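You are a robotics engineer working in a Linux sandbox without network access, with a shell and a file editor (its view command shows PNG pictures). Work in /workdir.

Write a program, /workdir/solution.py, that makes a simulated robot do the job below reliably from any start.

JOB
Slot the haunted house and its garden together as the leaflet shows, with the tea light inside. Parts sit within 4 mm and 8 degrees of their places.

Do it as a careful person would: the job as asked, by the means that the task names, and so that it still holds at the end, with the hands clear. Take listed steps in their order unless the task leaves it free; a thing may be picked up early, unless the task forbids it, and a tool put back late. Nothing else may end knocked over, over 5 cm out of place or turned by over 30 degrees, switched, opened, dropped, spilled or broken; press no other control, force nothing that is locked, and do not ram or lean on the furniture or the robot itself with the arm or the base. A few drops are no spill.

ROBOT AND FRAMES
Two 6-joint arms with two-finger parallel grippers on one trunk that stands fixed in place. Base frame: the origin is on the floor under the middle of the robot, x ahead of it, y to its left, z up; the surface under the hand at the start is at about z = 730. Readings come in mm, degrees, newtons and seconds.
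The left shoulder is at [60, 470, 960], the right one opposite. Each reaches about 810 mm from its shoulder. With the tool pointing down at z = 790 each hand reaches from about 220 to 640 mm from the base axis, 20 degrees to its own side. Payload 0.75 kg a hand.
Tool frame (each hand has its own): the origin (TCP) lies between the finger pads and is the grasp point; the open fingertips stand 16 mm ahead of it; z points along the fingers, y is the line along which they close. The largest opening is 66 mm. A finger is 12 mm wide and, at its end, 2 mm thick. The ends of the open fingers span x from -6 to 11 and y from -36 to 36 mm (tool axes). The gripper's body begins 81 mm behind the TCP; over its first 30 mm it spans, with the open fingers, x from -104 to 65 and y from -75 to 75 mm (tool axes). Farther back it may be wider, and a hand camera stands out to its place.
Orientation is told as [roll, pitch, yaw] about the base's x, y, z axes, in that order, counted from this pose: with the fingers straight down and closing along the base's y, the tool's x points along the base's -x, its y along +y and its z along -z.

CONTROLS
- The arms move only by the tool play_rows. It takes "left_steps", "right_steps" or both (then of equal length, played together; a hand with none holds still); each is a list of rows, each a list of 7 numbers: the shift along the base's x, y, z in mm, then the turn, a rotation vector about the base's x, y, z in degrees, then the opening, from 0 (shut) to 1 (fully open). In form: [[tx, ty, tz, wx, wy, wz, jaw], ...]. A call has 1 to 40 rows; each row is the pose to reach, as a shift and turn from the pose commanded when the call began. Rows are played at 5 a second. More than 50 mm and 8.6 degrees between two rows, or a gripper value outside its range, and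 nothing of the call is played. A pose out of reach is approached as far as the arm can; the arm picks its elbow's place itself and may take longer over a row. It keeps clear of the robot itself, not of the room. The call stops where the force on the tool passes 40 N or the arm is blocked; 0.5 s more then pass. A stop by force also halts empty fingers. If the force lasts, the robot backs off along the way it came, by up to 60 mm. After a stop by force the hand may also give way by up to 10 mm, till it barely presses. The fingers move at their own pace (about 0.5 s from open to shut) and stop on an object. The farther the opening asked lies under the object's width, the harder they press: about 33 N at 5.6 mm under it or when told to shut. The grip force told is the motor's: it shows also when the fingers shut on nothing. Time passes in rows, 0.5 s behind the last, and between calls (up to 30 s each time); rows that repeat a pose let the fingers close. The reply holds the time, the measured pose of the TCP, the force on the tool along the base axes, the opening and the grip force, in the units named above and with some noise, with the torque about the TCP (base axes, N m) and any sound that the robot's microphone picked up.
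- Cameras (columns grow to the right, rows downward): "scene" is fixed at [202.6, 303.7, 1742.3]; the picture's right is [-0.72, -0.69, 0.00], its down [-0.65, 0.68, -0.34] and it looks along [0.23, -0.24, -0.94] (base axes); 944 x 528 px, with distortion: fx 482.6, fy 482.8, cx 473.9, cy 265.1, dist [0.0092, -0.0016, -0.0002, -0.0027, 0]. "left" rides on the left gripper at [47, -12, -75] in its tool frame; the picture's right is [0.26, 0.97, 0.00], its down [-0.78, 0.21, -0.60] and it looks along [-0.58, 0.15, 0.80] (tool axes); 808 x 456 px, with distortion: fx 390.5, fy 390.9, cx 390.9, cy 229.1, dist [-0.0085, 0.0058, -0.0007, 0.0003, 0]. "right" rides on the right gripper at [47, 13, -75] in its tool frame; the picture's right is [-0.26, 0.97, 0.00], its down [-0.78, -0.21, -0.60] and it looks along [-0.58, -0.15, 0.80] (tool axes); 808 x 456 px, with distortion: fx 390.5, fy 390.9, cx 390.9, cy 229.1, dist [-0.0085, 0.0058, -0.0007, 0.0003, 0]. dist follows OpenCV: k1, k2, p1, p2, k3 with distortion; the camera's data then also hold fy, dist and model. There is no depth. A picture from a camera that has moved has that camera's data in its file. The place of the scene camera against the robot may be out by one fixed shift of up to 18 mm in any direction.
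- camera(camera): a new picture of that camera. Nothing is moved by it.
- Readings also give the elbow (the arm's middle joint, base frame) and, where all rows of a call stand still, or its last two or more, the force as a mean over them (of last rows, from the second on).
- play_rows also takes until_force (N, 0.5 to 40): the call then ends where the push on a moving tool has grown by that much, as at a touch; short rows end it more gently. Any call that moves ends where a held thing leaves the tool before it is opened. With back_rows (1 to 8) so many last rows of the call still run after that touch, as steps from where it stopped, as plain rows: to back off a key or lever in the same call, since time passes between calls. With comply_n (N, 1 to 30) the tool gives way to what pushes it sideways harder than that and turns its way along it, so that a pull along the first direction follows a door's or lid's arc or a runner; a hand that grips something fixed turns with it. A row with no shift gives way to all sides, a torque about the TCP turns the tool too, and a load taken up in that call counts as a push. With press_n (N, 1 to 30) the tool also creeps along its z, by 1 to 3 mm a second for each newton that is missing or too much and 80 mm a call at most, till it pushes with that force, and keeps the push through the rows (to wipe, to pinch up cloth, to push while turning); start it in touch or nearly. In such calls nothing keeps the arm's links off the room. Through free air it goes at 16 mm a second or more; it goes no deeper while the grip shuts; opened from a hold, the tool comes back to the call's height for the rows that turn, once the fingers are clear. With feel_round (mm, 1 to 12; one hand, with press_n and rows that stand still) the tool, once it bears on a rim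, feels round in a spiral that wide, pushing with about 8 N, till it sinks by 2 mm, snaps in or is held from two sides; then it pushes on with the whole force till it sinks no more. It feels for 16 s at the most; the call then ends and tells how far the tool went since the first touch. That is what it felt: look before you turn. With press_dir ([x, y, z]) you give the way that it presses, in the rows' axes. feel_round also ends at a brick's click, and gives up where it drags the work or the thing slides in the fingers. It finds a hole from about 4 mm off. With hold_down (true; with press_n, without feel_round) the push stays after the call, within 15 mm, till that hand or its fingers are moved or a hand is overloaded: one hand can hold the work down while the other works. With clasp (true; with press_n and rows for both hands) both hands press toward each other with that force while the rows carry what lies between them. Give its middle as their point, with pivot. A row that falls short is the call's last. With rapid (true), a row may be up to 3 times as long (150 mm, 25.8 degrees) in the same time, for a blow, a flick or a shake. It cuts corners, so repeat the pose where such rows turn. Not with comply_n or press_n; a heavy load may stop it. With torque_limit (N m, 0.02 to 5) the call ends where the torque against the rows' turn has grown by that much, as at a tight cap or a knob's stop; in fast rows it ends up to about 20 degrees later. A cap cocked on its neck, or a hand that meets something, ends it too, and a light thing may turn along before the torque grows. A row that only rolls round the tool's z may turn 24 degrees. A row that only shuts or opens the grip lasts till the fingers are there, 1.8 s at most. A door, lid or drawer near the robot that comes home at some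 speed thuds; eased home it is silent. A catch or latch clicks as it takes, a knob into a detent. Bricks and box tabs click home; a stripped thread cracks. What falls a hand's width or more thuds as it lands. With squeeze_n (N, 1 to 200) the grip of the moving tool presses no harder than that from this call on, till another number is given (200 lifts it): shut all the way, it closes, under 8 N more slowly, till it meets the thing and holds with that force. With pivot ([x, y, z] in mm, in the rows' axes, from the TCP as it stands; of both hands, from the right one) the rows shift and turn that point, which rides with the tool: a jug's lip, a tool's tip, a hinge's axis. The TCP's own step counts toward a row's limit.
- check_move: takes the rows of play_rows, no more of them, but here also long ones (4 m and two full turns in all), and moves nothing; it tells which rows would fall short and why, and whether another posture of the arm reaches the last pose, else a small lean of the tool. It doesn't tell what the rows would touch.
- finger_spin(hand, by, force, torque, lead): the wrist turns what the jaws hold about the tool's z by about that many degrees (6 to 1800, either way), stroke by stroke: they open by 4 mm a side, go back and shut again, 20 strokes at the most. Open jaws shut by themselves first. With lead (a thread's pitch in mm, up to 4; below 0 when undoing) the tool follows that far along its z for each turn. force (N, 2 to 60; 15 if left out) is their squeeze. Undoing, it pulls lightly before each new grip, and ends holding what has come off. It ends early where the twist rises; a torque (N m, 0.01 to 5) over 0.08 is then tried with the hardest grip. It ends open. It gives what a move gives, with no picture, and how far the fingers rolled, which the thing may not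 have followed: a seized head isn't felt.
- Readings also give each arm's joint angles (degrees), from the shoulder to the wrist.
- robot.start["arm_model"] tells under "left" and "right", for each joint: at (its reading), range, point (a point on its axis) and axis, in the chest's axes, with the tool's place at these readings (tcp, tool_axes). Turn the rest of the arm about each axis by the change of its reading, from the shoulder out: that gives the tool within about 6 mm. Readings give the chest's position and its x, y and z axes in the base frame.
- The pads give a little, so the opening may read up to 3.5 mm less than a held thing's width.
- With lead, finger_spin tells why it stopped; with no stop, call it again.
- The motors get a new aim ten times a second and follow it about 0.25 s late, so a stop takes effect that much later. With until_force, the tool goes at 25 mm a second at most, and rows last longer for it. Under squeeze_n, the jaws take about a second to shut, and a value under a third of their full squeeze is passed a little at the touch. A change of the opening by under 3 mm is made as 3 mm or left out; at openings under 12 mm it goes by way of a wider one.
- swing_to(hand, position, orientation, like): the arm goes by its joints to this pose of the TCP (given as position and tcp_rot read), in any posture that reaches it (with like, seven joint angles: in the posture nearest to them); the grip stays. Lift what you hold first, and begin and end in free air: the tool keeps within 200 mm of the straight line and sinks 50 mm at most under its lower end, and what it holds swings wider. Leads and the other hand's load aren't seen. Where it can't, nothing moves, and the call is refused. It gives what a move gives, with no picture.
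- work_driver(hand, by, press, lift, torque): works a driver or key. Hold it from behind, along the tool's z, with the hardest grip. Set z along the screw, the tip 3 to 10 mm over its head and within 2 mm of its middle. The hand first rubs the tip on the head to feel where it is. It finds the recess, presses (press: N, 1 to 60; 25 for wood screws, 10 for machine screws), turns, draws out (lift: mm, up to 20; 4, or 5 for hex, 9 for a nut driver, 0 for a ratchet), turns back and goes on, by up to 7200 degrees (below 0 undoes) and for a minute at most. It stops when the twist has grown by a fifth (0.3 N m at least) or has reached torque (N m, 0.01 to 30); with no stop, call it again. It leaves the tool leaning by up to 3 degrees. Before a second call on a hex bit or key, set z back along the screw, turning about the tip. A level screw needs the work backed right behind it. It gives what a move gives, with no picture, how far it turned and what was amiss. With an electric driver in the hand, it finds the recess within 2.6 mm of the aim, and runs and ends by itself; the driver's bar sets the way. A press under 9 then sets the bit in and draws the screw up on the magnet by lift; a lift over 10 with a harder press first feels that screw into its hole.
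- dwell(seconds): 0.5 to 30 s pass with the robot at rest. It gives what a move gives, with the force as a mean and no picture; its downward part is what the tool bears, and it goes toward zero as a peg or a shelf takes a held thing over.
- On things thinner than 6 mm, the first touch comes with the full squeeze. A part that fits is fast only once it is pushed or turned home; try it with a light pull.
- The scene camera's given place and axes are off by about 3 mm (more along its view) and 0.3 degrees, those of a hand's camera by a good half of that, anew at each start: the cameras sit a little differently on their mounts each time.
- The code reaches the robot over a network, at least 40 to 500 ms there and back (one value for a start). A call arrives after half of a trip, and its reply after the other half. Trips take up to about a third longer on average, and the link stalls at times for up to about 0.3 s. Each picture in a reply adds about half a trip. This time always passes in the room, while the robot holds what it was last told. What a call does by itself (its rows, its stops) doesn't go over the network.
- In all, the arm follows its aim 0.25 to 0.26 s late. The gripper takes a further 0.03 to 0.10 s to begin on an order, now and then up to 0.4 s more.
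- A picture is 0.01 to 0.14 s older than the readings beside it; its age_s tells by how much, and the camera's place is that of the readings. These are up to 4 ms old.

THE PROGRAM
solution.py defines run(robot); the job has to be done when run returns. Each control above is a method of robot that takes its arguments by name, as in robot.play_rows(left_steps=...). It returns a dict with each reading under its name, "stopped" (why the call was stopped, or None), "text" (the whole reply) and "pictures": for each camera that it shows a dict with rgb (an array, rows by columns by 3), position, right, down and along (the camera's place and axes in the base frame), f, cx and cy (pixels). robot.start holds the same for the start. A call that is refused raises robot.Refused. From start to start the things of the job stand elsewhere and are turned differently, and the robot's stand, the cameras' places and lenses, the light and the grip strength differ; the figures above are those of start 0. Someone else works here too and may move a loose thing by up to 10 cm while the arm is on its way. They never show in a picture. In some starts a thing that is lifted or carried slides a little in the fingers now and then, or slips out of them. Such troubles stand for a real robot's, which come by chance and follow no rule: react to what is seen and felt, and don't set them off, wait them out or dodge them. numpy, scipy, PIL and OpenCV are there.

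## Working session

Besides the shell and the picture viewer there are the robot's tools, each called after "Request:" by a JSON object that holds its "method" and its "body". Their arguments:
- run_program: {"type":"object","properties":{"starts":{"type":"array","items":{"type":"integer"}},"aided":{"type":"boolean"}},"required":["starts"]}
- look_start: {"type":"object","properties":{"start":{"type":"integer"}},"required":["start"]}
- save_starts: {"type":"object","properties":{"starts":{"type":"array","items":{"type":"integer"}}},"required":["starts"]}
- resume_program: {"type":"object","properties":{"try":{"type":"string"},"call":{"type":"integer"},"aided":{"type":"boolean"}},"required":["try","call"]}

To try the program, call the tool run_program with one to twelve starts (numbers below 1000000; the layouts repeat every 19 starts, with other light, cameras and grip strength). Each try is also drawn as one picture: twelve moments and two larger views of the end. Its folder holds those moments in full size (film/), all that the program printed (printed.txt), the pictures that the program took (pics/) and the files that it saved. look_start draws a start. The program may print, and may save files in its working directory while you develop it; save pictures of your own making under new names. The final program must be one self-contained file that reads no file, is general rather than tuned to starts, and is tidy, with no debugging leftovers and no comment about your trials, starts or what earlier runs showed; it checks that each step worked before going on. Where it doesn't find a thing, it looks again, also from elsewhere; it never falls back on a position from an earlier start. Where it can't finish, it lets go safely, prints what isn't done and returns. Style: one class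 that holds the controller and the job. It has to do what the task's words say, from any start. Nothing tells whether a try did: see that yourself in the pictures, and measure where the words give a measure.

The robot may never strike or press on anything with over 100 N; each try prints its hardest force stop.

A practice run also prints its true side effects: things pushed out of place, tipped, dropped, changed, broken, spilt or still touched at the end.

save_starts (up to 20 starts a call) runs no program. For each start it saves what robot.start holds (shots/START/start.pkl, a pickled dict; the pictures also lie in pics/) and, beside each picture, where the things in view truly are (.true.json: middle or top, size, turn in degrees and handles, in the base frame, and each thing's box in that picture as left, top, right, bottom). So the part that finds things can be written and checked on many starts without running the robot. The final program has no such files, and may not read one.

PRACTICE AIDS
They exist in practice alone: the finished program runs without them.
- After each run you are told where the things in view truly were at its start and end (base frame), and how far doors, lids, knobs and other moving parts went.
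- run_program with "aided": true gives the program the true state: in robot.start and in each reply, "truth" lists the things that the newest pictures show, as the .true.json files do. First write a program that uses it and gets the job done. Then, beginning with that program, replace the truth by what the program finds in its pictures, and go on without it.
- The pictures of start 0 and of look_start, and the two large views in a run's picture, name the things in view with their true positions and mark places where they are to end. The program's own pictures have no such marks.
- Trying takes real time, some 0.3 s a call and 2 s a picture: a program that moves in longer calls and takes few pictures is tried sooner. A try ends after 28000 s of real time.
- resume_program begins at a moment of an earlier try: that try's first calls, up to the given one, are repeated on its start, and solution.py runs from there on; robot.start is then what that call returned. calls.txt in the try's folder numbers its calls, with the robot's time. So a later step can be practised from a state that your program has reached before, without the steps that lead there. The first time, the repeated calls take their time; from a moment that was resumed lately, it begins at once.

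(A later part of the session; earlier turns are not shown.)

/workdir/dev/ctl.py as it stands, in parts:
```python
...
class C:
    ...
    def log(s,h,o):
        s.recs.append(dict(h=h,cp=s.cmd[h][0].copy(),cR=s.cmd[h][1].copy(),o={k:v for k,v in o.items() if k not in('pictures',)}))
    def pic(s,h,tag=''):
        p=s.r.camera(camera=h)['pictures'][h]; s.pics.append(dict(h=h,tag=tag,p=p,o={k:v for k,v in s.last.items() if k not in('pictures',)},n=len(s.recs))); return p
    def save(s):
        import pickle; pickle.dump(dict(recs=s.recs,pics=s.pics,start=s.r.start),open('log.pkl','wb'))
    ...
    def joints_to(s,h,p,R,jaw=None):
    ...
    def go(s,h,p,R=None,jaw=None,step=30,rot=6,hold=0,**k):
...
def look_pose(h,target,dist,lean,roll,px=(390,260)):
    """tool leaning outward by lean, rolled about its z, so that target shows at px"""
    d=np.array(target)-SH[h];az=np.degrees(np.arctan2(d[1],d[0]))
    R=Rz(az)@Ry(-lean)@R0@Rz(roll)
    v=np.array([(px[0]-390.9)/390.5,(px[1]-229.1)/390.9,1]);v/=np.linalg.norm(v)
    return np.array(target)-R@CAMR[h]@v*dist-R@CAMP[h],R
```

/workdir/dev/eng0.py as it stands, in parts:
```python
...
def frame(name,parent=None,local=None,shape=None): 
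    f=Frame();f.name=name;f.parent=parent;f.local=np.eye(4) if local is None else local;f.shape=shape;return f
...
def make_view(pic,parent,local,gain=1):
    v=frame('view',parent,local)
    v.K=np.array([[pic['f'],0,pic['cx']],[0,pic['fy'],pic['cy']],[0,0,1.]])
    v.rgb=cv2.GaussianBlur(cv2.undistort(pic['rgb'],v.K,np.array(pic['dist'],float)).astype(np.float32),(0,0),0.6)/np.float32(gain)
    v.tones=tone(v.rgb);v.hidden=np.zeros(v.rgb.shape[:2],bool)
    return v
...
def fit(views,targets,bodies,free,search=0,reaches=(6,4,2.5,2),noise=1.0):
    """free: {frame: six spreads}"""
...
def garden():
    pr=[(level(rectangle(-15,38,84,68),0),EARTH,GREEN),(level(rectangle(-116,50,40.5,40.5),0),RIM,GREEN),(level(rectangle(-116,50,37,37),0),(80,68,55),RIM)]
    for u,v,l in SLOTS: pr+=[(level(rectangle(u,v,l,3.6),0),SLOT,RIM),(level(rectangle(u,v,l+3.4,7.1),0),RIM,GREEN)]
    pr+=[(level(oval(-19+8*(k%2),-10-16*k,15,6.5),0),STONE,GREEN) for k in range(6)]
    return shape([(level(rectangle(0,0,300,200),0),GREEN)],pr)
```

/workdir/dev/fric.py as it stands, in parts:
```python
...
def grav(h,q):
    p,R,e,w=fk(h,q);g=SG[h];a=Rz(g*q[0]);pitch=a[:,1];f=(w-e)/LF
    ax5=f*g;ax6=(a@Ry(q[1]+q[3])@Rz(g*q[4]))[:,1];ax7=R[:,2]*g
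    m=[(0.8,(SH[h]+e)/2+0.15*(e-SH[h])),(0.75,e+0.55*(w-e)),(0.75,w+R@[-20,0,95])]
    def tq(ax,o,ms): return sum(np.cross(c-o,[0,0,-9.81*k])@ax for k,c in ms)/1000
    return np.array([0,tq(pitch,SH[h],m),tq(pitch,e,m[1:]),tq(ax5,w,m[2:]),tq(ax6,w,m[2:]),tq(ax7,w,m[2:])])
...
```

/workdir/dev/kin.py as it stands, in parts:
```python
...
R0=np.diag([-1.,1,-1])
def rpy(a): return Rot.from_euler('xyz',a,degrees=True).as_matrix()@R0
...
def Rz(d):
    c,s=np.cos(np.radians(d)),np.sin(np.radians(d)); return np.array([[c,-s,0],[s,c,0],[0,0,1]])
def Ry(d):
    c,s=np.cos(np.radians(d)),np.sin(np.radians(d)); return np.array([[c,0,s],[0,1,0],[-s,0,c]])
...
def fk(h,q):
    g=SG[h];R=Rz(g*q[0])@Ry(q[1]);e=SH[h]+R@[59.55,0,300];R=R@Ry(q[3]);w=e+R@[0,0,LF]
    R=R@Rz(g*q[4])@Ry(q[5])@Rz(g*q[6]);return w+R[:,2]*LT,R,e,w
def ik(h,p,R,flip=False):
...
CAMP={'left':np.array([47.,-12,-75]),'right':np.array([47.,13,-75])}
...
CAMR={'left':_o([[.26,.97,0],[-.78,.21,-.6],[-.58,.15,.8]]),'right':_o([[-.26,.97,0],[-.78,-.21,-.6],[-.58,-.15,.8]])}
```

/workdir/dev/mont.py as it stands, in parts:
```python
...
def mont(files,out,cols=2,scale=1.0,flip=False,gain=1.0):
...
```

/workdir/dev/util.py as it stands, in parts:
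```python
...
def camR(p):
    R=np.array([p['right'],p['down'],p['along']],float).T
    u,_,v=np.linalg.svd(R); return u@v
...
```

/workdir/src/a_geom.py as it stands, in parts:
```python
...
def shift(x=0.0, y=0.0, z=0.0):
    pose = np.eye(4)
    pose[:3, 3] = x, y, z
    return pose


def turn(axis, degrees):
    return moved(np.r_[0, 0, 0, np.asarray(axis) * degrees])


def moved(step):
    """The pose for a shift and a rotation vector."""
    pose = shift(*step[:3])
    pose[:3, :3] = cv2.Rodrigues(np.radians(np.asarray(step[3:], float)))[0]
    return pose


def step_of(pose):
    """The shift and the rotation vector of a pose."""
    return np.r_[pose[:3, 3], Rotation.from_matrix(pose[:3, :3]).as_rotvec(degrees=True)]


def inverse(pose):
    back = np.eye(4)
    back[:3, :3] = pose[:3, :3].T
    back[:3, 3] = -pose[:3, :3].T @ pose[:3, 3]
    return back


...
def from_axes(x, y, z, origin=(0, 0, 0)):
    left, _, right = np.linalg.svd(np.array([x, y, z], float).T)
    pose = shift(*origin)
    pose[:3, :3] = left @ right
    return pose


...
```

Request:
{"method": "run_program", "body": {"starts": [3]}}

```text
start 3: the program crashed; ended at 111 s after 57 calls; force stops 0; side effects: none; picture: runs/009_start3/film.png
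truly, at the start (base frame, mm): garden base middle [485.0, 45.0, 745.0], turned -90.0 degrees; door wall middle [615.0, 280.0, 804.0], turned -90.0 degrees; window wall middle [615.0, 407.0, 804.0], turned -90.0 degrees; side wall middle [550.0, 280.0, 772.0], turned -90.0 degrees; side wall middle [550.0, 407.0, 772.0], turned -90.0 degrees; black tree middle [615.0, -190.0, 797.0], turned -90.0 degrees; brown tree middle [616.0, -305.0, 792.0], turned -90.0 degrees; card ghost middle [550.0, -190.0, 775.0], turned -90.0 degrees; card pumpkin middle [490.0, -315.0, 767.0], turned -90.0 degrees; gravestone middle [490.0, -170.0, 768.0], turned -90.0 degrees; gravestone middle [490.0, -240.0, 768.0], turned -90.0 degrees; fence middle [490.0, 280.0, 763.0], turned -90.0 degrees; fence middle [490.0, 407.0, 763.0], turned -90.0 degrees; card bat middle [550.0, -290.0, 763.0], turned -90.0 degrees; tea light middle [316.0, 29.0, 756.0], turned -157.0 degrees; roof middle [354.0, 316.0, 781.0], turned 103.0 degrees
truly, at the end (base frame, mm): garden base middle [485.0, 45.0, 745.0], turned -90.0 degrees; door wall middle [615.0, 280.0, 804.0], turned -90.0 degrees; window wall middle [615.0, 407.0, 804.0], turned -90.0 degrees; side wall middle [550.0, 280.0, 772.0], turned -90.0 degrees; side wall middle [550.0, 407.0, 772.0], turned -90.0 degrees; black tree middle [615.0, -190.0, 797.0], turned -90.0 degrees; brown tree middle [616.0, -305.0, 792.0], turned -90.0 degrees; card ghost middle [550.0, -190.0, 775.0], turned -90.0 degrees; card pumpkin middle [490.0, -315.0, 767.0], turned -90.0 degrees; gravestone middle [490.0, -170.0, 768.0], turned -90.0 degrees; gravestone middle [490.0, -240.0, 768.0], turned -90.0 degrees; fence middle [490.0, 280.0, 763.0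], turned -90.0 degrees; fence middle [490.0, 407.0, 763.0], turned -90.0 degrees; card bat middle [550.0, -290.0, 763.0], turned -90.0 degrees; tea light middle [316.0, 29.0, 756.0], turned -157.0 degrees; roof middle [354.0, 316.0, 781.0], turned 103.0 degrees
, 0.3, 1.5] w 66.1 0.0 None 65.2 0.82 []
jt right [ 18.8 -13.7   0.  128.9   0.7  74.9   3.8] [19.0, -13.4, 0.0, 127.8, 0.8, 76.2, 4.0] None []
go right [ 270.9 -395.6  916.5] [ 0.  10.  14.7] -> [270.0, -394.7, 924.9] [0.0, 10.3, 14.7] F [0.2, 0.4, 1.3] w 66.1 0.1 None 70.3 0.93 []
jt right [  -6.3   -7.6    0.   121.7    0.    65.9 -111. ] [-6.0, -7.8, 0.0, 121.4, 0.0, 67.7, -110.7] None []
go right [ 351.6 -502.1  918. ] [ -0.    0.  104.7] -> [351.3, -500.9, 924.8] [0.5, -0.3, 104.7] F [0.7, 0.6, 1.8] w 66.1 0.0 None 75.3 0.75 []
jt right [ 40.9 -26.5   0.  142.   -5.3  55.7  68.8] [40.5, -26.4, 0.0, 141.1, -5.0, 57.3, 68.0] None []
go right [ 237.3 -336.8  904.3] [  6.5  -7.6 -25.7] -> [236.3, -338.1, 913.0] [6.2, -7.5, -25.2] F [-0.2, 0.5, 1.1] w 66.1 0.0 None 82.6 1.07 []
jt right [43.3 21.9  0.  71.2  0.  86.9 43.3] [43.1, 22.2, 0.0, 70.8, 0.1, 87.9, 43.1] None []
jt right [  50.5   35.9    0.   103.2 -179.2   31.    19.4] [51.1, 35.2, 0.0, 103.0, -175.3, 29.8, 16.4] None []
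[  47.62   19.78    0.     67.29    5.96   53.32 -174.28]
jt left [  47.6   19.8    0.    67.3    6.    53.3 -174.3] [47.7, 20.6, 0.0, 66.0, 5.2, 55.5, -173.5] None []
jt right [  50.5   35.9    0.   103.2 -179.2   31.    19.4] [51.1, 35.3, 0.0, 103.2, -175.3, 29.7, 16.4] None []
jt right [  50.5   35.9    0.   103.2 -179.2   31.    59.4] [51.1, 35.4, 0.0, 103.2, -175.6, 29.3, 56.1] None []
jt right [  50.5   35.9    0.   103.2 -179.2   31.    89.4] [51.1, 35.4, 0.0, 103.2, -175.6, 29.3, 56.3] None ['right hand out of reach, approached as far as the arm can:row 1 (row 1: joint 4 at its end (1 is at the shoulder); short by 2.0 mm and 6.0 degrees)']
jt right [  50.5   35.9    0.   103.2 -179.2   31.   134.4] [51.2, 35.4, 0.0, 103.2, -175.5, 28.2, 100.6] None []
Traceback (most recent call last):
  File "solution.py", line 23, in run
    c.joints_to('right',p,R@Rz(r),jaw=jaw);c.pic('left',f'grip{jaw}')
    ~~~~~~~~~~~^^^^^^^^^^^^^^^^^^^^^^^^^^^
  File "/workdir/dev/ctl.py", line 18, in joints_to
    q0=ik(h,*s.cmd[h]);q1=ik(h,p,R);assert q1 is not None and abs(q1[6])<175,(p,q1)
                                           ^^^^^^^^^^^^^^^^^^^^^^^^^^^^^^^^^
AssertionError: (array([450.,   0., 880.]), array([  50.46,   35.86,    0.  ,  103.17, -179.16,   31.03,  179.42]))
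```

```bash
cd /workdir; head -4 runs/009_start3/printed.txt; python3 - <<'E'
import sys,pickle; sys.path.insert(0,'dev')
from ctl import *; from mont import *
L=pickle.load(open('runs/009_start3/log.pkl','rb'))
print([(i,p['h'][0],p['tag']) for i,p in enumerate(L['pics'])])
mont([L['pics'][i]['p']['rgb'][:,150:650,::-1] for i in range(12)],'pics/m.png',4,1.0,True,1.5)
E
```

```text
[373.3, 185.8, 1021.0] [0.5, 0.6, -0.1] [42.2, 13.2, 0.0, 80.2, 0.1, 87.5, 42.1] [-0.1, 1.1, -0.1] [ 327.3  173.  1097.3] [0.5678, 0.1602, -0.8074]
[373.3, 185.8, 1021.0] [0.5, 0.6, -0.1] [42.2, 13.2, 0.0, 80.2, 0.1, 87.5, 42.1] [-1.1, 0.7, -0.3] [ 327.3  173.  1097.3] [0.5678, 0.1602, -0.8074]
[373.3, 185.8, 1020.9] [0.5, 0.7, -0.1] [42.2, 13.2, 0.0, 80.2, 0.1, 87.5, 42.1] [-0.1, 0.9, -0.7] [ 327.3  173.  1097.3] [0.5677, 0.1603, -0.8075]
[373.3, 185.8, 1020.9] [0.6, 0.7, -0.1] [42.2, 13.2, 0.0, 80.2, 0.1, 87.5, 42.1] [0.0, 0.1, -0.2] [ 327.3  173.1 1097.3] [0.5676, 0.1603, -0.8075]
[(0, 'l', 'roof'), (1, 'l', 'roof'), (2, 'l', 'roof'), (3, 'l', 'roof'), (4, 'l', 'roof'), (5, 'l', 'tea'), (6, 'l', 'tea'), (7, 'r', 'tower'), (8, 'r', 'tower'), (9, 'r', 'tower'), (10, 'r', 'tower'), (11, 'r', 'tower'), (12, 'l', 'grip1'), (13, 'l', 'grip1'), (14, 'l', 'grip1'), (15, 'l', 'grip1')]
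```

View /workdir/pics/m.png

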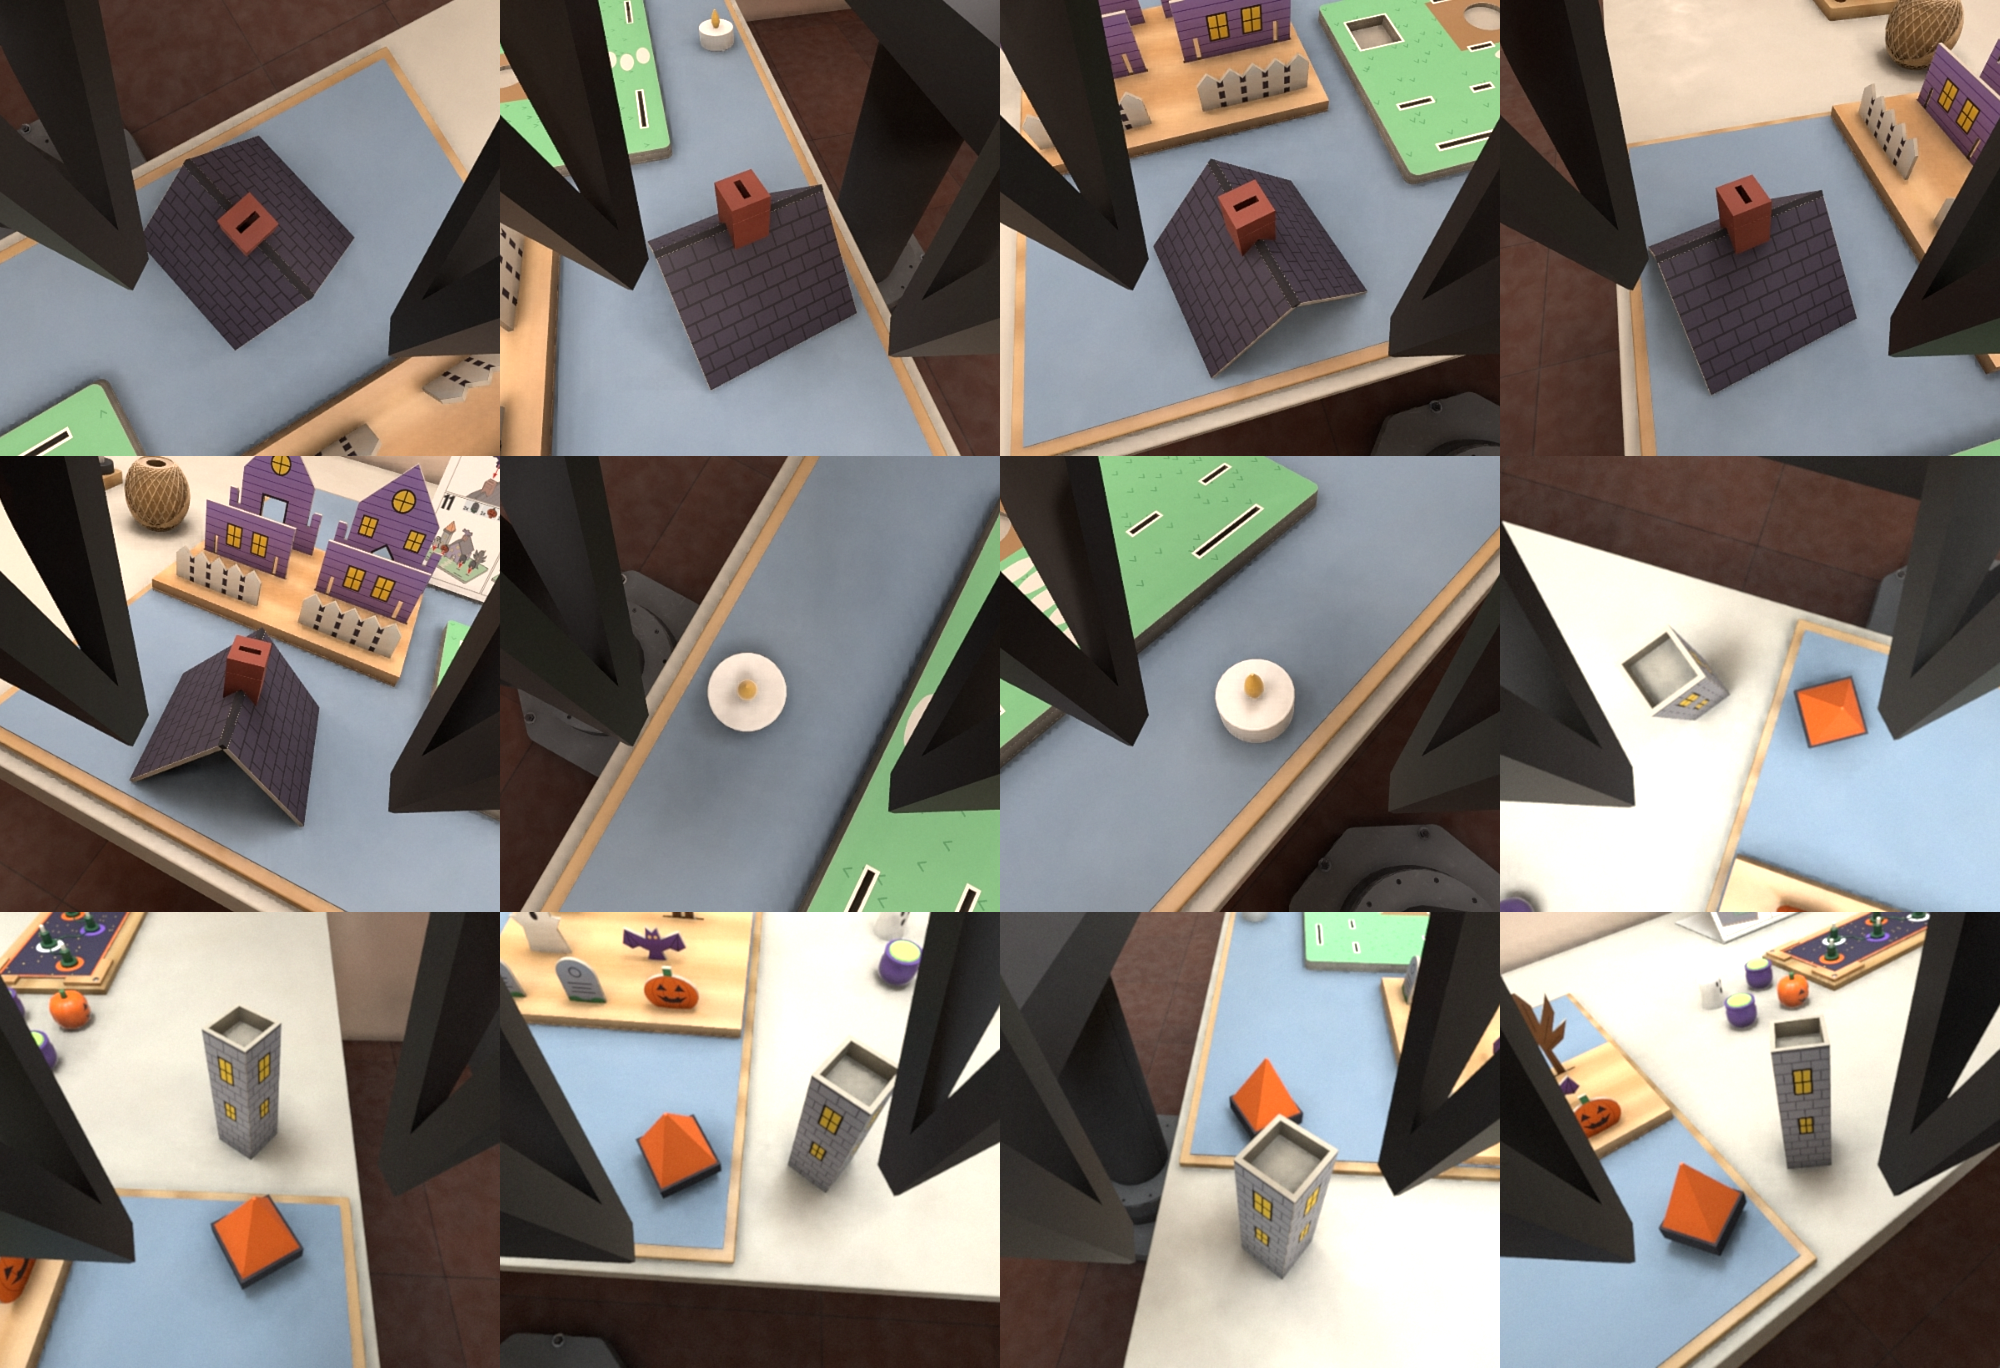

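```bash
cd /workdir
python3 - <<'E'
import sys,pickle; sys.path.insert(0,'dev')
from ctl import *; from util import camR
L=pickle.load(open('runs/007_start3/log.pkl','rb'))
for P in L['pics'][:22]:
    h=P['h'];o=P['o'];p=P['p'];R=rpy(o[h+'_tcp_rot']);Rc=camR(p);t=np.array(o[h+'_position'])
    pj,Rj,_,_=fk(h,o[h+'_joint angles'])
    print(h,R.T@(p['position']-t),Rot.from_matrix(CAMR[h].T@R.T@Rc).as_rotvec(degrees=True),'| joints',Rj.T@(p['position']-pj),Rot.from_matrix(CAMR[h].T@Rj.T@Rc).as_rotvec(degrees=True),p['age_s'])
E
```

```text
left [ 47.39 -13.22 -75.8 ] [0.1  0.07 0.17] | joints [ 47.22 -13.01 -75.68] [-0.01  0.12  0.08] 0.027
left [ 47.43 -13.24 -76.07] [ 0.02 -0.    0.13] | joints [ 47.32 -13.5  -76.06] [-0.02  0.02  0.09] 0.02
left [ 46.88 -13.25 -75.76] [0.01 0.02 0.2 ] | joints [ 47.03 -13.03 -76.1 ] [-0.    0.08  0.11] 0.045
left [ 46.43 -12.35 -75.8 ] [0.11 0.06 0.18] | joints [ 46.37 -12.71 -76.18] [0.04 0.01 0.09] 0.028
left [ 47.13 -12.3  -76.05] [0.08 0.13 0.16] | joints [ 46.74 -12.06 -76.05] [0.01 0.11 0.09] 0.044
left [ 47.55 -11.72 -76.  ] [0.13 0.02 0.14] | joints [ 47.22 -11.36 -75.64] [0.08 0.05 0.11] 0.039
left [ 47.62 -11.93 -76.18] [0.06 0.04 0.1 ] | joints [ 47.48 -12.15 -76.23] [0.02 0.1  0.18] 0.032
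left [ 47.68 -12.2  -75.94] [0.14 0.05 0.18] | joints [ 47.42 -12.48 -75.58] [0.03 0.04 0.07] 0.039
left [ 47.63 -12.78 -76.14] [0.13 0.08 0.14] | joints [ 47.86 -12.12 -76.55] [0.09 0.08 0.19] 0.031
left [ 47.73 -12.54 -75.76] [0.11 0.06 0.19] | joints [ 47.52 -12.47 -75.59] [0.02 0.06 0.04] 0.046
left [ 47.6  -12.74 -75.82] [ 0.06 -0.02  0.11] | joints [ 47.56 -12.28 -76.19] [0.03 0.04 0.13] 0.017
left [ 47.1  -11.9  -75.78] [-0.   -0.03  0.14] | joints [ 46.69 -12.1  -76.32] [-0.02  0.01  0.1 ] 0.028
left [ 47.02 -12.01 -76.01] [0.14 0.03 0.1 ] | joints [ 47.25 -11.47 -75.65] [0.18 0.13 0.14] 0.046
left [ 46.68 -11.85 -75.87] [0.03 0.07 0.13] | joints [ 46.73 -12.03 -75.79] [0.11 0.13 0.1 ] 0.033
left [ 46.81 -12.03 -76.05] [0.15 0.09 0.11] | joints [ 46.78 -12.33 -75.72] [0.11 0.08 0.15] 0.044
left [ 47.1  -11.92 -75.9 ] [0.12 0.08 0.09] | joints [ 47.02 -11.9  -75.59] [0.05 0.11 0.17] 0.04
right [ 46.77  13.41 -75.4 ] [ 0.05 -0.05 -0.2 ] | joints [ 46.4   13.23 -75.02] [ 0.02 -0.1  -0.15] 0.025
right [ 46.3   12.46 -75.31] [ 0.13 -0.01 -0.15] | joints [ 45.9   12.98 -75.41] [ 0.09 -0.07 -0.06] 0.021
right [ 46.82  12.02 -75.03] [ 0.06 -0.05 -0.2 ] | joints [ 46.79  11.72 -75.17] [ 0.06 -0.04 -0.2 ] 0.047
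right [ 47.92  12.37 -75.08] [ 0.1  -0.03 -0.22] | joints [ 47.92  12.57 -75.31] [ 0.03 -0.   -0.08] 0.021
right [ 47.81  13.16 -75.31] [-0.02  0.01 -0.15] | joints [ 48.1   13.25 -75.54] [ 0.    0.01 -0.12] 0.027
right [ 46.85  13.86 -75.36] [ 0.03 -0.08 -0.15] | joints [ 47.06  13.26 -75.56] [ 0.01 -0.1  -0.18] 0.039
```

```bash
cd /workdir; cat > dev/cal1.py <<'E'
import sys,pickle,time; sys.path.insert(0,'/workdir/dev')
from eng0 import *
import kin,fric
from scipy.optimize import least_squares
np.set_printoptions(suppress=True,precision=2,linewidth=200)
base=frame('base',None,shift(485,45,751)@turn(Z,-90),garden())
D={'left':[],'right':[]}
for f in('007','009'):
  L=pickle.load(open(f'runs/{f}_start3/log.pkl','rb'))
  for i,P in enumerate(L['pics']):
    p=P['p'];h=P['h'];o=P['o'];C=from_axes(p['right'],p['down'],p['along'],p['position'])
    M=np.eye(4);M[:3,:3]=kin.CAMR[h];M[:3,3]=kin.CAMP[h];T=C@inverse(M)
    hand=frame('hand',None,T.copy());v=make_view(p,hand,M,0.88 if h=='left' else 1.)
    try: r=fit([v],[base],[base],{hand:[15]*3+[5]*3},search=30,reaches=(12,8,5,3,2))
    except Exception as e: continue
    n=sum(a for a,b in r.hits.values())
    if n>400 and r.spread[hand][:3].max()<.5: D[h].append((kin.ik(h,T[:3,3],T[:3,:3]),hand.local))
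def FK(h,q):
    p,R,_,_=kin.fk(h,q);T=shift(*p);T[:3,:3]=R;return T
for h in D:
  for name,sig in(('joints',[3]*6+[1e-3]*4+[1e-3]*6),('joints+mount',[3]*6+[1e-3]*4+[2]*3+[.2]*3),('all',[3]*6+[.3,.3,2,2]+[2]*3+[.2]*3),('tool',[1e-3]*10+[5]*6)):
    def res(x):
        out=[]
        for q,T in D[h]:
            d=x[:6].copy();d[1:5]+=x[6:10]*fric.grav(h,q)[1:5];Tm=FK(h,q+np.insert(d,2,0))@moved(x[10:])
            out.append(step_of(inverse(Tm)@T)/([.4]*3+[.1]*3))
        return np.r_[np.ravel(out),x/sig]
    r=least_squares(res,np.zeros(16));e=r.fun[:-16].reshape(-1,6)*([.4]*3+[.1]*3)
    print(h,len(e),name,r.x,'rms',np.sqrt((e**2).mean(0)))
E
python3 dev/cal1.py
```

```text
left 11 joints [ 0.44 -0.02  0.22 -0.98 -0.36 -1.08  0.    0.   -0.    0.   -0.    0.   -0.   -0.   -0.    0.  ] rms [1.28 1.21 0.69 0.12 0.21 0.08]
left 11 joints+mount [ 0.38  0.06  0.27 -0.88 -0.61 -1.2   0.    0.   -0.   -0.   -1.12  1.43 -0.92 -0.05 -0.2   0.01] rms [0.42 0.45 0.53 0.11 0.12 0.06]
left 11 all [ 0.4  -0.21 -0.7  -0.93 -0.7  -1.16  0.03  0.3  -0.48  0.58 -0.93  1.08 -0.81 -0.01 -0.14  0.01] rms [0.33 0.35 0.48 0.09 0.1  0.06]
left 11 tool [ 0.   -0.   -0.   -0.   -0.   -0.   -0.   -0.    0.   -0.   -1.55  1.76  0.54  0.01 -0.15  2.09] rms [1.35 1.3  0.59 0.49 0.45 0.24]
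right 9 joints [ 0.41 -0.02  0.58 -1.05 -1.2  -2.35  0.    0.   -0.    0.   -0.    0.    0.   -0.    0.   -0.  ] rms [1.08 0.81 0.58 0.09 0.14 0.06]
right 9 joints+mount [ 0.39 -0.1   0.53 -0.98 -1.13 -2.4   0.    0.   -0.   -0.   -1.2   0.55  0.87 -0.08 -0.01 -0.01] rms [0.46 0.39 0.61 0.09 0.15 0.06]
right 9 all [ 0.43 -1.58  0.6  -1.02 -1.2  -2.37  0.17 -0.02 -0.68  0.64 -0.84  1.09  1.23 -0.14  0.1  -0.01] rms [0.35 0.26 0.35 0.07 0.12 0.03]
right 9 tool [ 0.   -0.   -0.   -0.   -0.   -0.   -0.   -0.   -0.   -0.   -1.22 -0.1   2.17 -0.22  0.46 -3.44] rms [1.61 1.13 0.6  0.48 0.51 0.12]
```

```bash
cd /workdir
cat > solution.py <<'E'
import sys; sys.path.insert(0,'/workdir/dev')
from ctl import *
def run(robot):
  c=C(robot)
  try:
    for h in c.cmd: c.cmd[h][1]=R0
    R=Rz(48)@Ry(-30)@R0;p=np.array([465,-20,850.])
    c.joints_to('left',np.array([300,300,1000.]),R0)
    c.joints_to('right',p,R@Rz(-135))
    for lean,roll,dist in((15,40,260),):
        pl,Rl=look_pose('left',p-R[:,2]*70,dist,lean,roll,px=(400,200));print(ik('left',pl,Rl));c.joints_to('left',pl,Rl)
    for jaw,rolls in((1,range(-150,151,30)),(0,range(150,-151,-30))):
        for r in rolls:
            c.joints_to('right',p,R@Rz(r),jaw=jaw);c.pic('left',f'grip{jaw}')
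    c.pic('scene','s0')
    R=Rz(48)@Ry(-30)@R0
    c.joints_to('right',np.array([450,-50,800.]),R)
    c.go('right',[450,-50,765],step=6,hold=2)
    c.go('right',[450,-50,755],step=3,hold=2)
    c.go('right',[450,-50,745],step=3,hold=2)
    c.go('right',[420,-50,745],step=3,hold=2)
    c.go('right',[420,-50,830],step=10,hold=2)
    c.joints_to('right',np.array([440,-270,800.]),Ry(-15)@R0)
    c.go('right',[440,-270,756],step=5,hold=2)
    c.go('right',[465,-270,756],step=2,hold=2)
    c.go('right',[430,-270,830],step=10,hold=2)
  finally: c.save()
E
```

```text
(no output)
```

Request:
{"method": "run_program", "body": {"starts": [3]}}

```text
start 3: the program ran to its end; ended at 86 s after 58 calls; force stops 0; side effects: none; picture: runs/010_start3/film.png
truly, at the start (base frame, mm): garden base middle [485.0, 45.0, 745.0], turned -90.0 degrees; door wall middle [615.0, 280.0, 804.0], turned -90.0 degrees; window wall middle [615.0, 407.0, 804.0], turned -90.0 degrees; side wall middle [550.0, 280.0, 772.0], turned -90.0 degrees; side wall middle [550.0, 407.0, 772.0], turned -90.0 degrees; black tree middle [615.0, -190.0, 797.0], turned -90.0 degrees; brown tree middle [616.0, -305.0, 792.0], turned -90.0 degrees; card ghost middle [550.0, -190.0, 775.0], turned -90.0 degrees; card pumpkin middle [490.0, -315.0, 767.0], turned -90.0 degrees; gravestone middle [490.0, -170.0, 768.0], turned -90.0 degrees; gravestone middle [490.0, -240.0, 768.0], turned -90.0 degrees; fence middle [490.0, 280.0, 763.0], turned -90.0 degrees; fence middle [490.0, 407.0, 763.0], turned -90.0 degrees; card bat middle [550.0, -290.0, 763.0], turned -90.0 degrees; tea light middle [316.0, 29.0, 756.0], turned -157.0 degrees; roof middle [354.0, 316.0, 781.0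], turned 103.0 degrees
truly, at the end (base frame, mm): garden base middle [481.0, 43.0, 745.0], turned -91.0 degrees; door wall middle [615.0, 280.0, 804.0], turned -90.0 degrees; window wall middle [615.0, 407.0, 804.0], turned -90.0 degrees; side wall middle [550.0, 280.0, 772.0], turned -90.0 degrees; side wall middle [550.0, 407.0, 772.0], turned -90.0 degrees; black tree middle [615.0, -190.0, 797.0], turned -90.0 degrees; brown tree middle [616.0, -305.0, 792.0], turned -90.0 degrees; card ghost middle [550.0, -190.0, 775.0], turned -90.0 degrees; card pumpkin middle [490.0, -315.0, 767.0], turned -90.0 degrees; gravestone middle [490.0, -170.0, 768.0], turned -90.0 degrees; gravestone middle [490.0, -240.0, 768.0], turned -90.0 degrees; fence middle [490.0, 280.0, 763.0], turned -90.0 degrees; fence middle [490.0, 407.0, 763.0], turned -90.0 degrees; card bat middle [550.0, -290.0, 763.0], turned -90.0 degrees; tea light middle [316.0, 29.0, 756.0], turned -157.0 degrees; roof middle [354.0, 316.0, 781.0], turned 103.0 degrees
ht [ 48.   39.2   0.   76.8  -0.   34.  150. ] [48.0, 39.7, 0.0, 76.7, -0.7, 35.1, 150.2] None []
jt right [ 48.   39.2   0.   76.8  -0.   34.  150. ] [48.0, 39.7, 0.0, 76.7, -0.7, 35.1, 150.4] None []
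jt right [ 48.   39.2   0.   76.8  -0.   34.  120. ] [48.0, 39.7, 0.0, 76.7, -0.5, 35.0, 120.2] None []
jt right [48.  39.2  0.  76.8 -0.  34.  90. ] [48.0, 39.7, 0.0, 76.7, -0.3, 35.0, 90.5] None []
jt right [48.  39.2  0.  76.8 -0.  34.  60. ] [48.0, 39.7, 0.0, 76.7, -0.2, 35.0, 60.2] None []
jt right [48.  39.2  0.  76.8 -0.  34.  30. ] [48.0, 39.7, 0.0, 76.7, 0.6, 35.0, 29.5] None []
jt right [48.  39.2  0.  76.8 -0.  34.   0. ] [48.0, 39.7, 0.0, 76.7, 0.6, 35.0, -0.7] None []
jt right [ 48.   39.2   0.   76.8  -0.   34.  -30. ] [48.0, 39.7, 0.0, 76.7, 0.4, 35.0, -30.1] None []
jt right [ 48.   39.2   0.   76.8  -0.   34.  -60. ] [48.0, 39.7, 0.0, 76.4, 0.2, 35.7, -60.4] None []
jt right [ 48.   39.2   0.   76.8  -0.   34.  -90. ] [48.0, 39.7, 0.0, 76.4, -0.1, 35.7, -90.1] None []
jt right [  48.    39.2    0.    76.8   -0.    34.  -120. ] [48.0, 39.7, 0.0, 76.4, 0.3, 35.7, -120.5] None []
jt right [  48.    39.2    0.    76.8   -0.    34.  -150. ] [48.0, 39.7, 0.0, 76.4, -0.4, 35.7, -150.1] None []
jt right [46.9 39.   0.  88.4  1.4 22.5 -2.2] [47.0, 39.7, 0.0, 87.9, 2.8, 24.1, -4.2] None []
go right [450 -50 765] [  0. -30.  48.] -> [446.7, -50.7, 769.5] [0.3, -29.3, 48.4] F [-3.3, -3.5, 7.3] w 0.0 22.0 None 64.3 4.17 []
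go right [450 -50 755] [  0. -30.  48.] -> [448.4, -48.8, 769.3] [0.2, -30.1, 48.5] F [-11.1, -10.6, 21.3] w 0.0 21.8 None 66.1 4.53 []
go right [450 -50 745] [  0. -30.  48.] -> [451.0, -46.4, 769.1] [0.2, -31.1, 48.6] F [-14.7, -15.1, 27.4] w 0.0 22.0 None 67.8 4.0 []
go right [420 -50 745] [  0. -30.  48.] -> [444.3, -50.9, 769.3] [0.1, -33.2, 46.8] F [10.8, 5.3, 12.8] w 0.0 22.1 None 71.0 7.72 []
go right [420 -50 830] [  0. -30.  48.] -> [415.0, -56.0, 813.9] [0.1, -27.6, 48.3] F [0.8, 1.5, -3.6] w 0.0 21.9 None 73.8 4.08 []
jt right [ 31.4  24.1   0.  112.1 -14.8  31.8  43.2] [31.4, 24.7, 0.0, 111.8, -13.9, 32.6, 41.7] None []
go right [ 440 -270  756] [  0. -15.   0.] -> [437.4, -270.8, 760.1] [-0.2, -14.5, 0.6] F [-1.4, -0.7, 1.3] w 0.0 22.0 None 79.2 2.69 []
go right [ 465 -270  756] [  0. -15.   0.] -> [460.2, -271.2, 757.9] [-0.2, -14.6, 0.7] F [-2.8, -1.4, 1.1] w 0.0 22.2 None 82.7 3.85 []
go right [ 430 -270  830] [  0. -15.   0.] -> [429.1, -272.6, 824.7] [-0.6, -14.0, 0.4] F [2.3, 2.5, -2.9] w 0.0 22.3 None 85.5 2.61 []
```

```bash
cd /workdir && ls -la . dev src runs && cat solution.py
```

```text
.:
total 44
drwxr-xr-x  8 agent agent 4096 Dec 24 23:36 .
drwxr-xr-x 22 root  root  4096 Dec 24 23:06 ..
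drwxr-xr-x  3 agent agent 4096 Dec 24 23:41 dev
drwxr-xr-x  2 agent agent 4096 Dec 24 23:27 pics
drwxr-xr-x 13 agent agent 4096 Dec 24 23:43 runs
drwxr-xr-x 21 agent agent 4096 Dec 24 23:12 shots
-rw-r--r--  1 agent agent 1167 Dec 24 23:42 solution.py
drwxr-xr-x  2 agent agent 4096 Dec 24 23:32 src
drwxr-xr-x  3 agent agent 4096 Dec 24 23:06 start0
-rw-r--r--  1 agent agent  631 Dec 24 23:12 tab.py

dev:
total 60
drwxr-xr-x 3 agent agent 4096 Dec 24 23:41 .
drwxr-xr-x 8 agent agent 4096 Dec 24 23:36 ..
drwxr-xr-x 2 agent agent 4096 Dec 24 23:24 __pycache__
-rw-r--r-- 1 agent agent  991 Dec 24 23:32 cal0.py
-rw-r--r-- 1 agent agent 1555 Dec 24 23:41 cal1.py
-rw-r--r-- 1 agent agent 3562 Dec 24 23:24 ctl.py
-rw-r--r-- 1 agent agent 9692 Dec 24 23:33 eng0.py
-rw-r--r-- 1 agent agent 1330 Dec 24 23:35 fric.py
-rw-r--r-- 1 agent agent 2242 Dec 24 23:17 kin.py
-rw-r--r-- 1 agent agent 3171 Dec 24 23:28 meas.py
-rw-r--r-- 1 agent agent  877 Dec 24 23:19 mont.py
-rw-r--r-- 1 agent agent   22 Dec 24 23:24 short.sh
-rw-r--r-- 1 agent agent  831 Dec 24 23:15 util.py

runs:
total 52
drwxr-xr-x 13 agent agent 4096 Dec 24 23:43 .
drwxr-xr-x  8 agent agent 4096 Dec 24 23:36 ..
drwxr-xr-x  3 agent agent 4096 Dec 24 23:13 002_start5
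drwxr-xr-x  3 agent agent 4096 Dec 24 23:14 003_start18
drwxr-xr-x  4 agent agent 4096 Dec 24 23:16 004_start3
drwxr-xr-x  4 agent agent 4096 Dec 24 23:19 005_start3
drwxr-xr-x  4 agent agent 4096 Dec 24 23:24 006_start3
drwxr-xr-x  4 agent agent 4096 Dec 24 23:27 007_start3
drwxr-xr-x  4 agent agent 4096 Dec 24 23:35 008_start1
drwxr-xr-x  4 agent agent 4096 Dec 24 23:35 008_start22
drwxr-xr-x  4 agent agent 4096 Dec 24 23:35 008_start3
drwxr-xr-x  4 agent agent 4096 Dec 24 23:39 009_start3
drwxr-xr-x  4 agent agent 4096 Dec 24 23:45 010_start3

src:
total 12
drwxr-xr-x 2 agent agent 4096 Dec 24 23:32 .
drwxr-xr-x 8 agent agent 4096 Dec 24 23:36 ..
-rw-r--r-- 1 agent agent 1893 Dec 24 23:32 a_geom.py
import sys; sys.path.insert(0,'/workdir/dev')
from ctl import *
def run(robot):
  c=C(robot)
  try:
    for h in c.cmd: c.cmd[h][1]=R0
    R=Rz(48)@Ry(-30)@R0;p=np.array([465,-20,850.])
    c.joints_to('left',np.array([300,300,1000.]),R0)
    c.joints_to('right',p,R@Rz(-135))
    for lean,roll,dist in((15,40,260),):
        pl,Rl=look_pose('left',p-R[:,2]*70,dist,lean,roll,px=(400,200));print(ik('left',pl,Rl));c.joints_to('left',pl,Rl)
    for jaw,rolls in((1,range(-150,151,30)),(0,range(150,-151,-30))):
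        for r in rolls:
            c.joints_to('right',p,R@Rz(r),jaw=jaw);c.pic('left',f'grip{jaw}')
    c.pic('scene','s0')
    R=Rz(48)@Ry(-30)@R0
    c.joints_to('right',np.array([450,-50,800.]),R)
    c.go('right',[450,-50,765],step=6,hold=2)
    c.go('right',[450,-50,755],step=3,hold=2)
    c.go('right',[450,-50,745],step=3,hold=2)
    c.go('right',[420,-50,745],step=3,hold=2)
    c.go('right',[420,-50,830],step=10,hold=2)
    c.joints_to('right',np.array([440,-270,800.]),Ry(-15)@R0)
    c.go('right',[440,-270,756],step=5,hold=2)
    c.go('right',[465,-270,756],step=2,hold=2)
    c.go('right',[430,-270,830],step=10,hold=2)
  finally: c.save()
```

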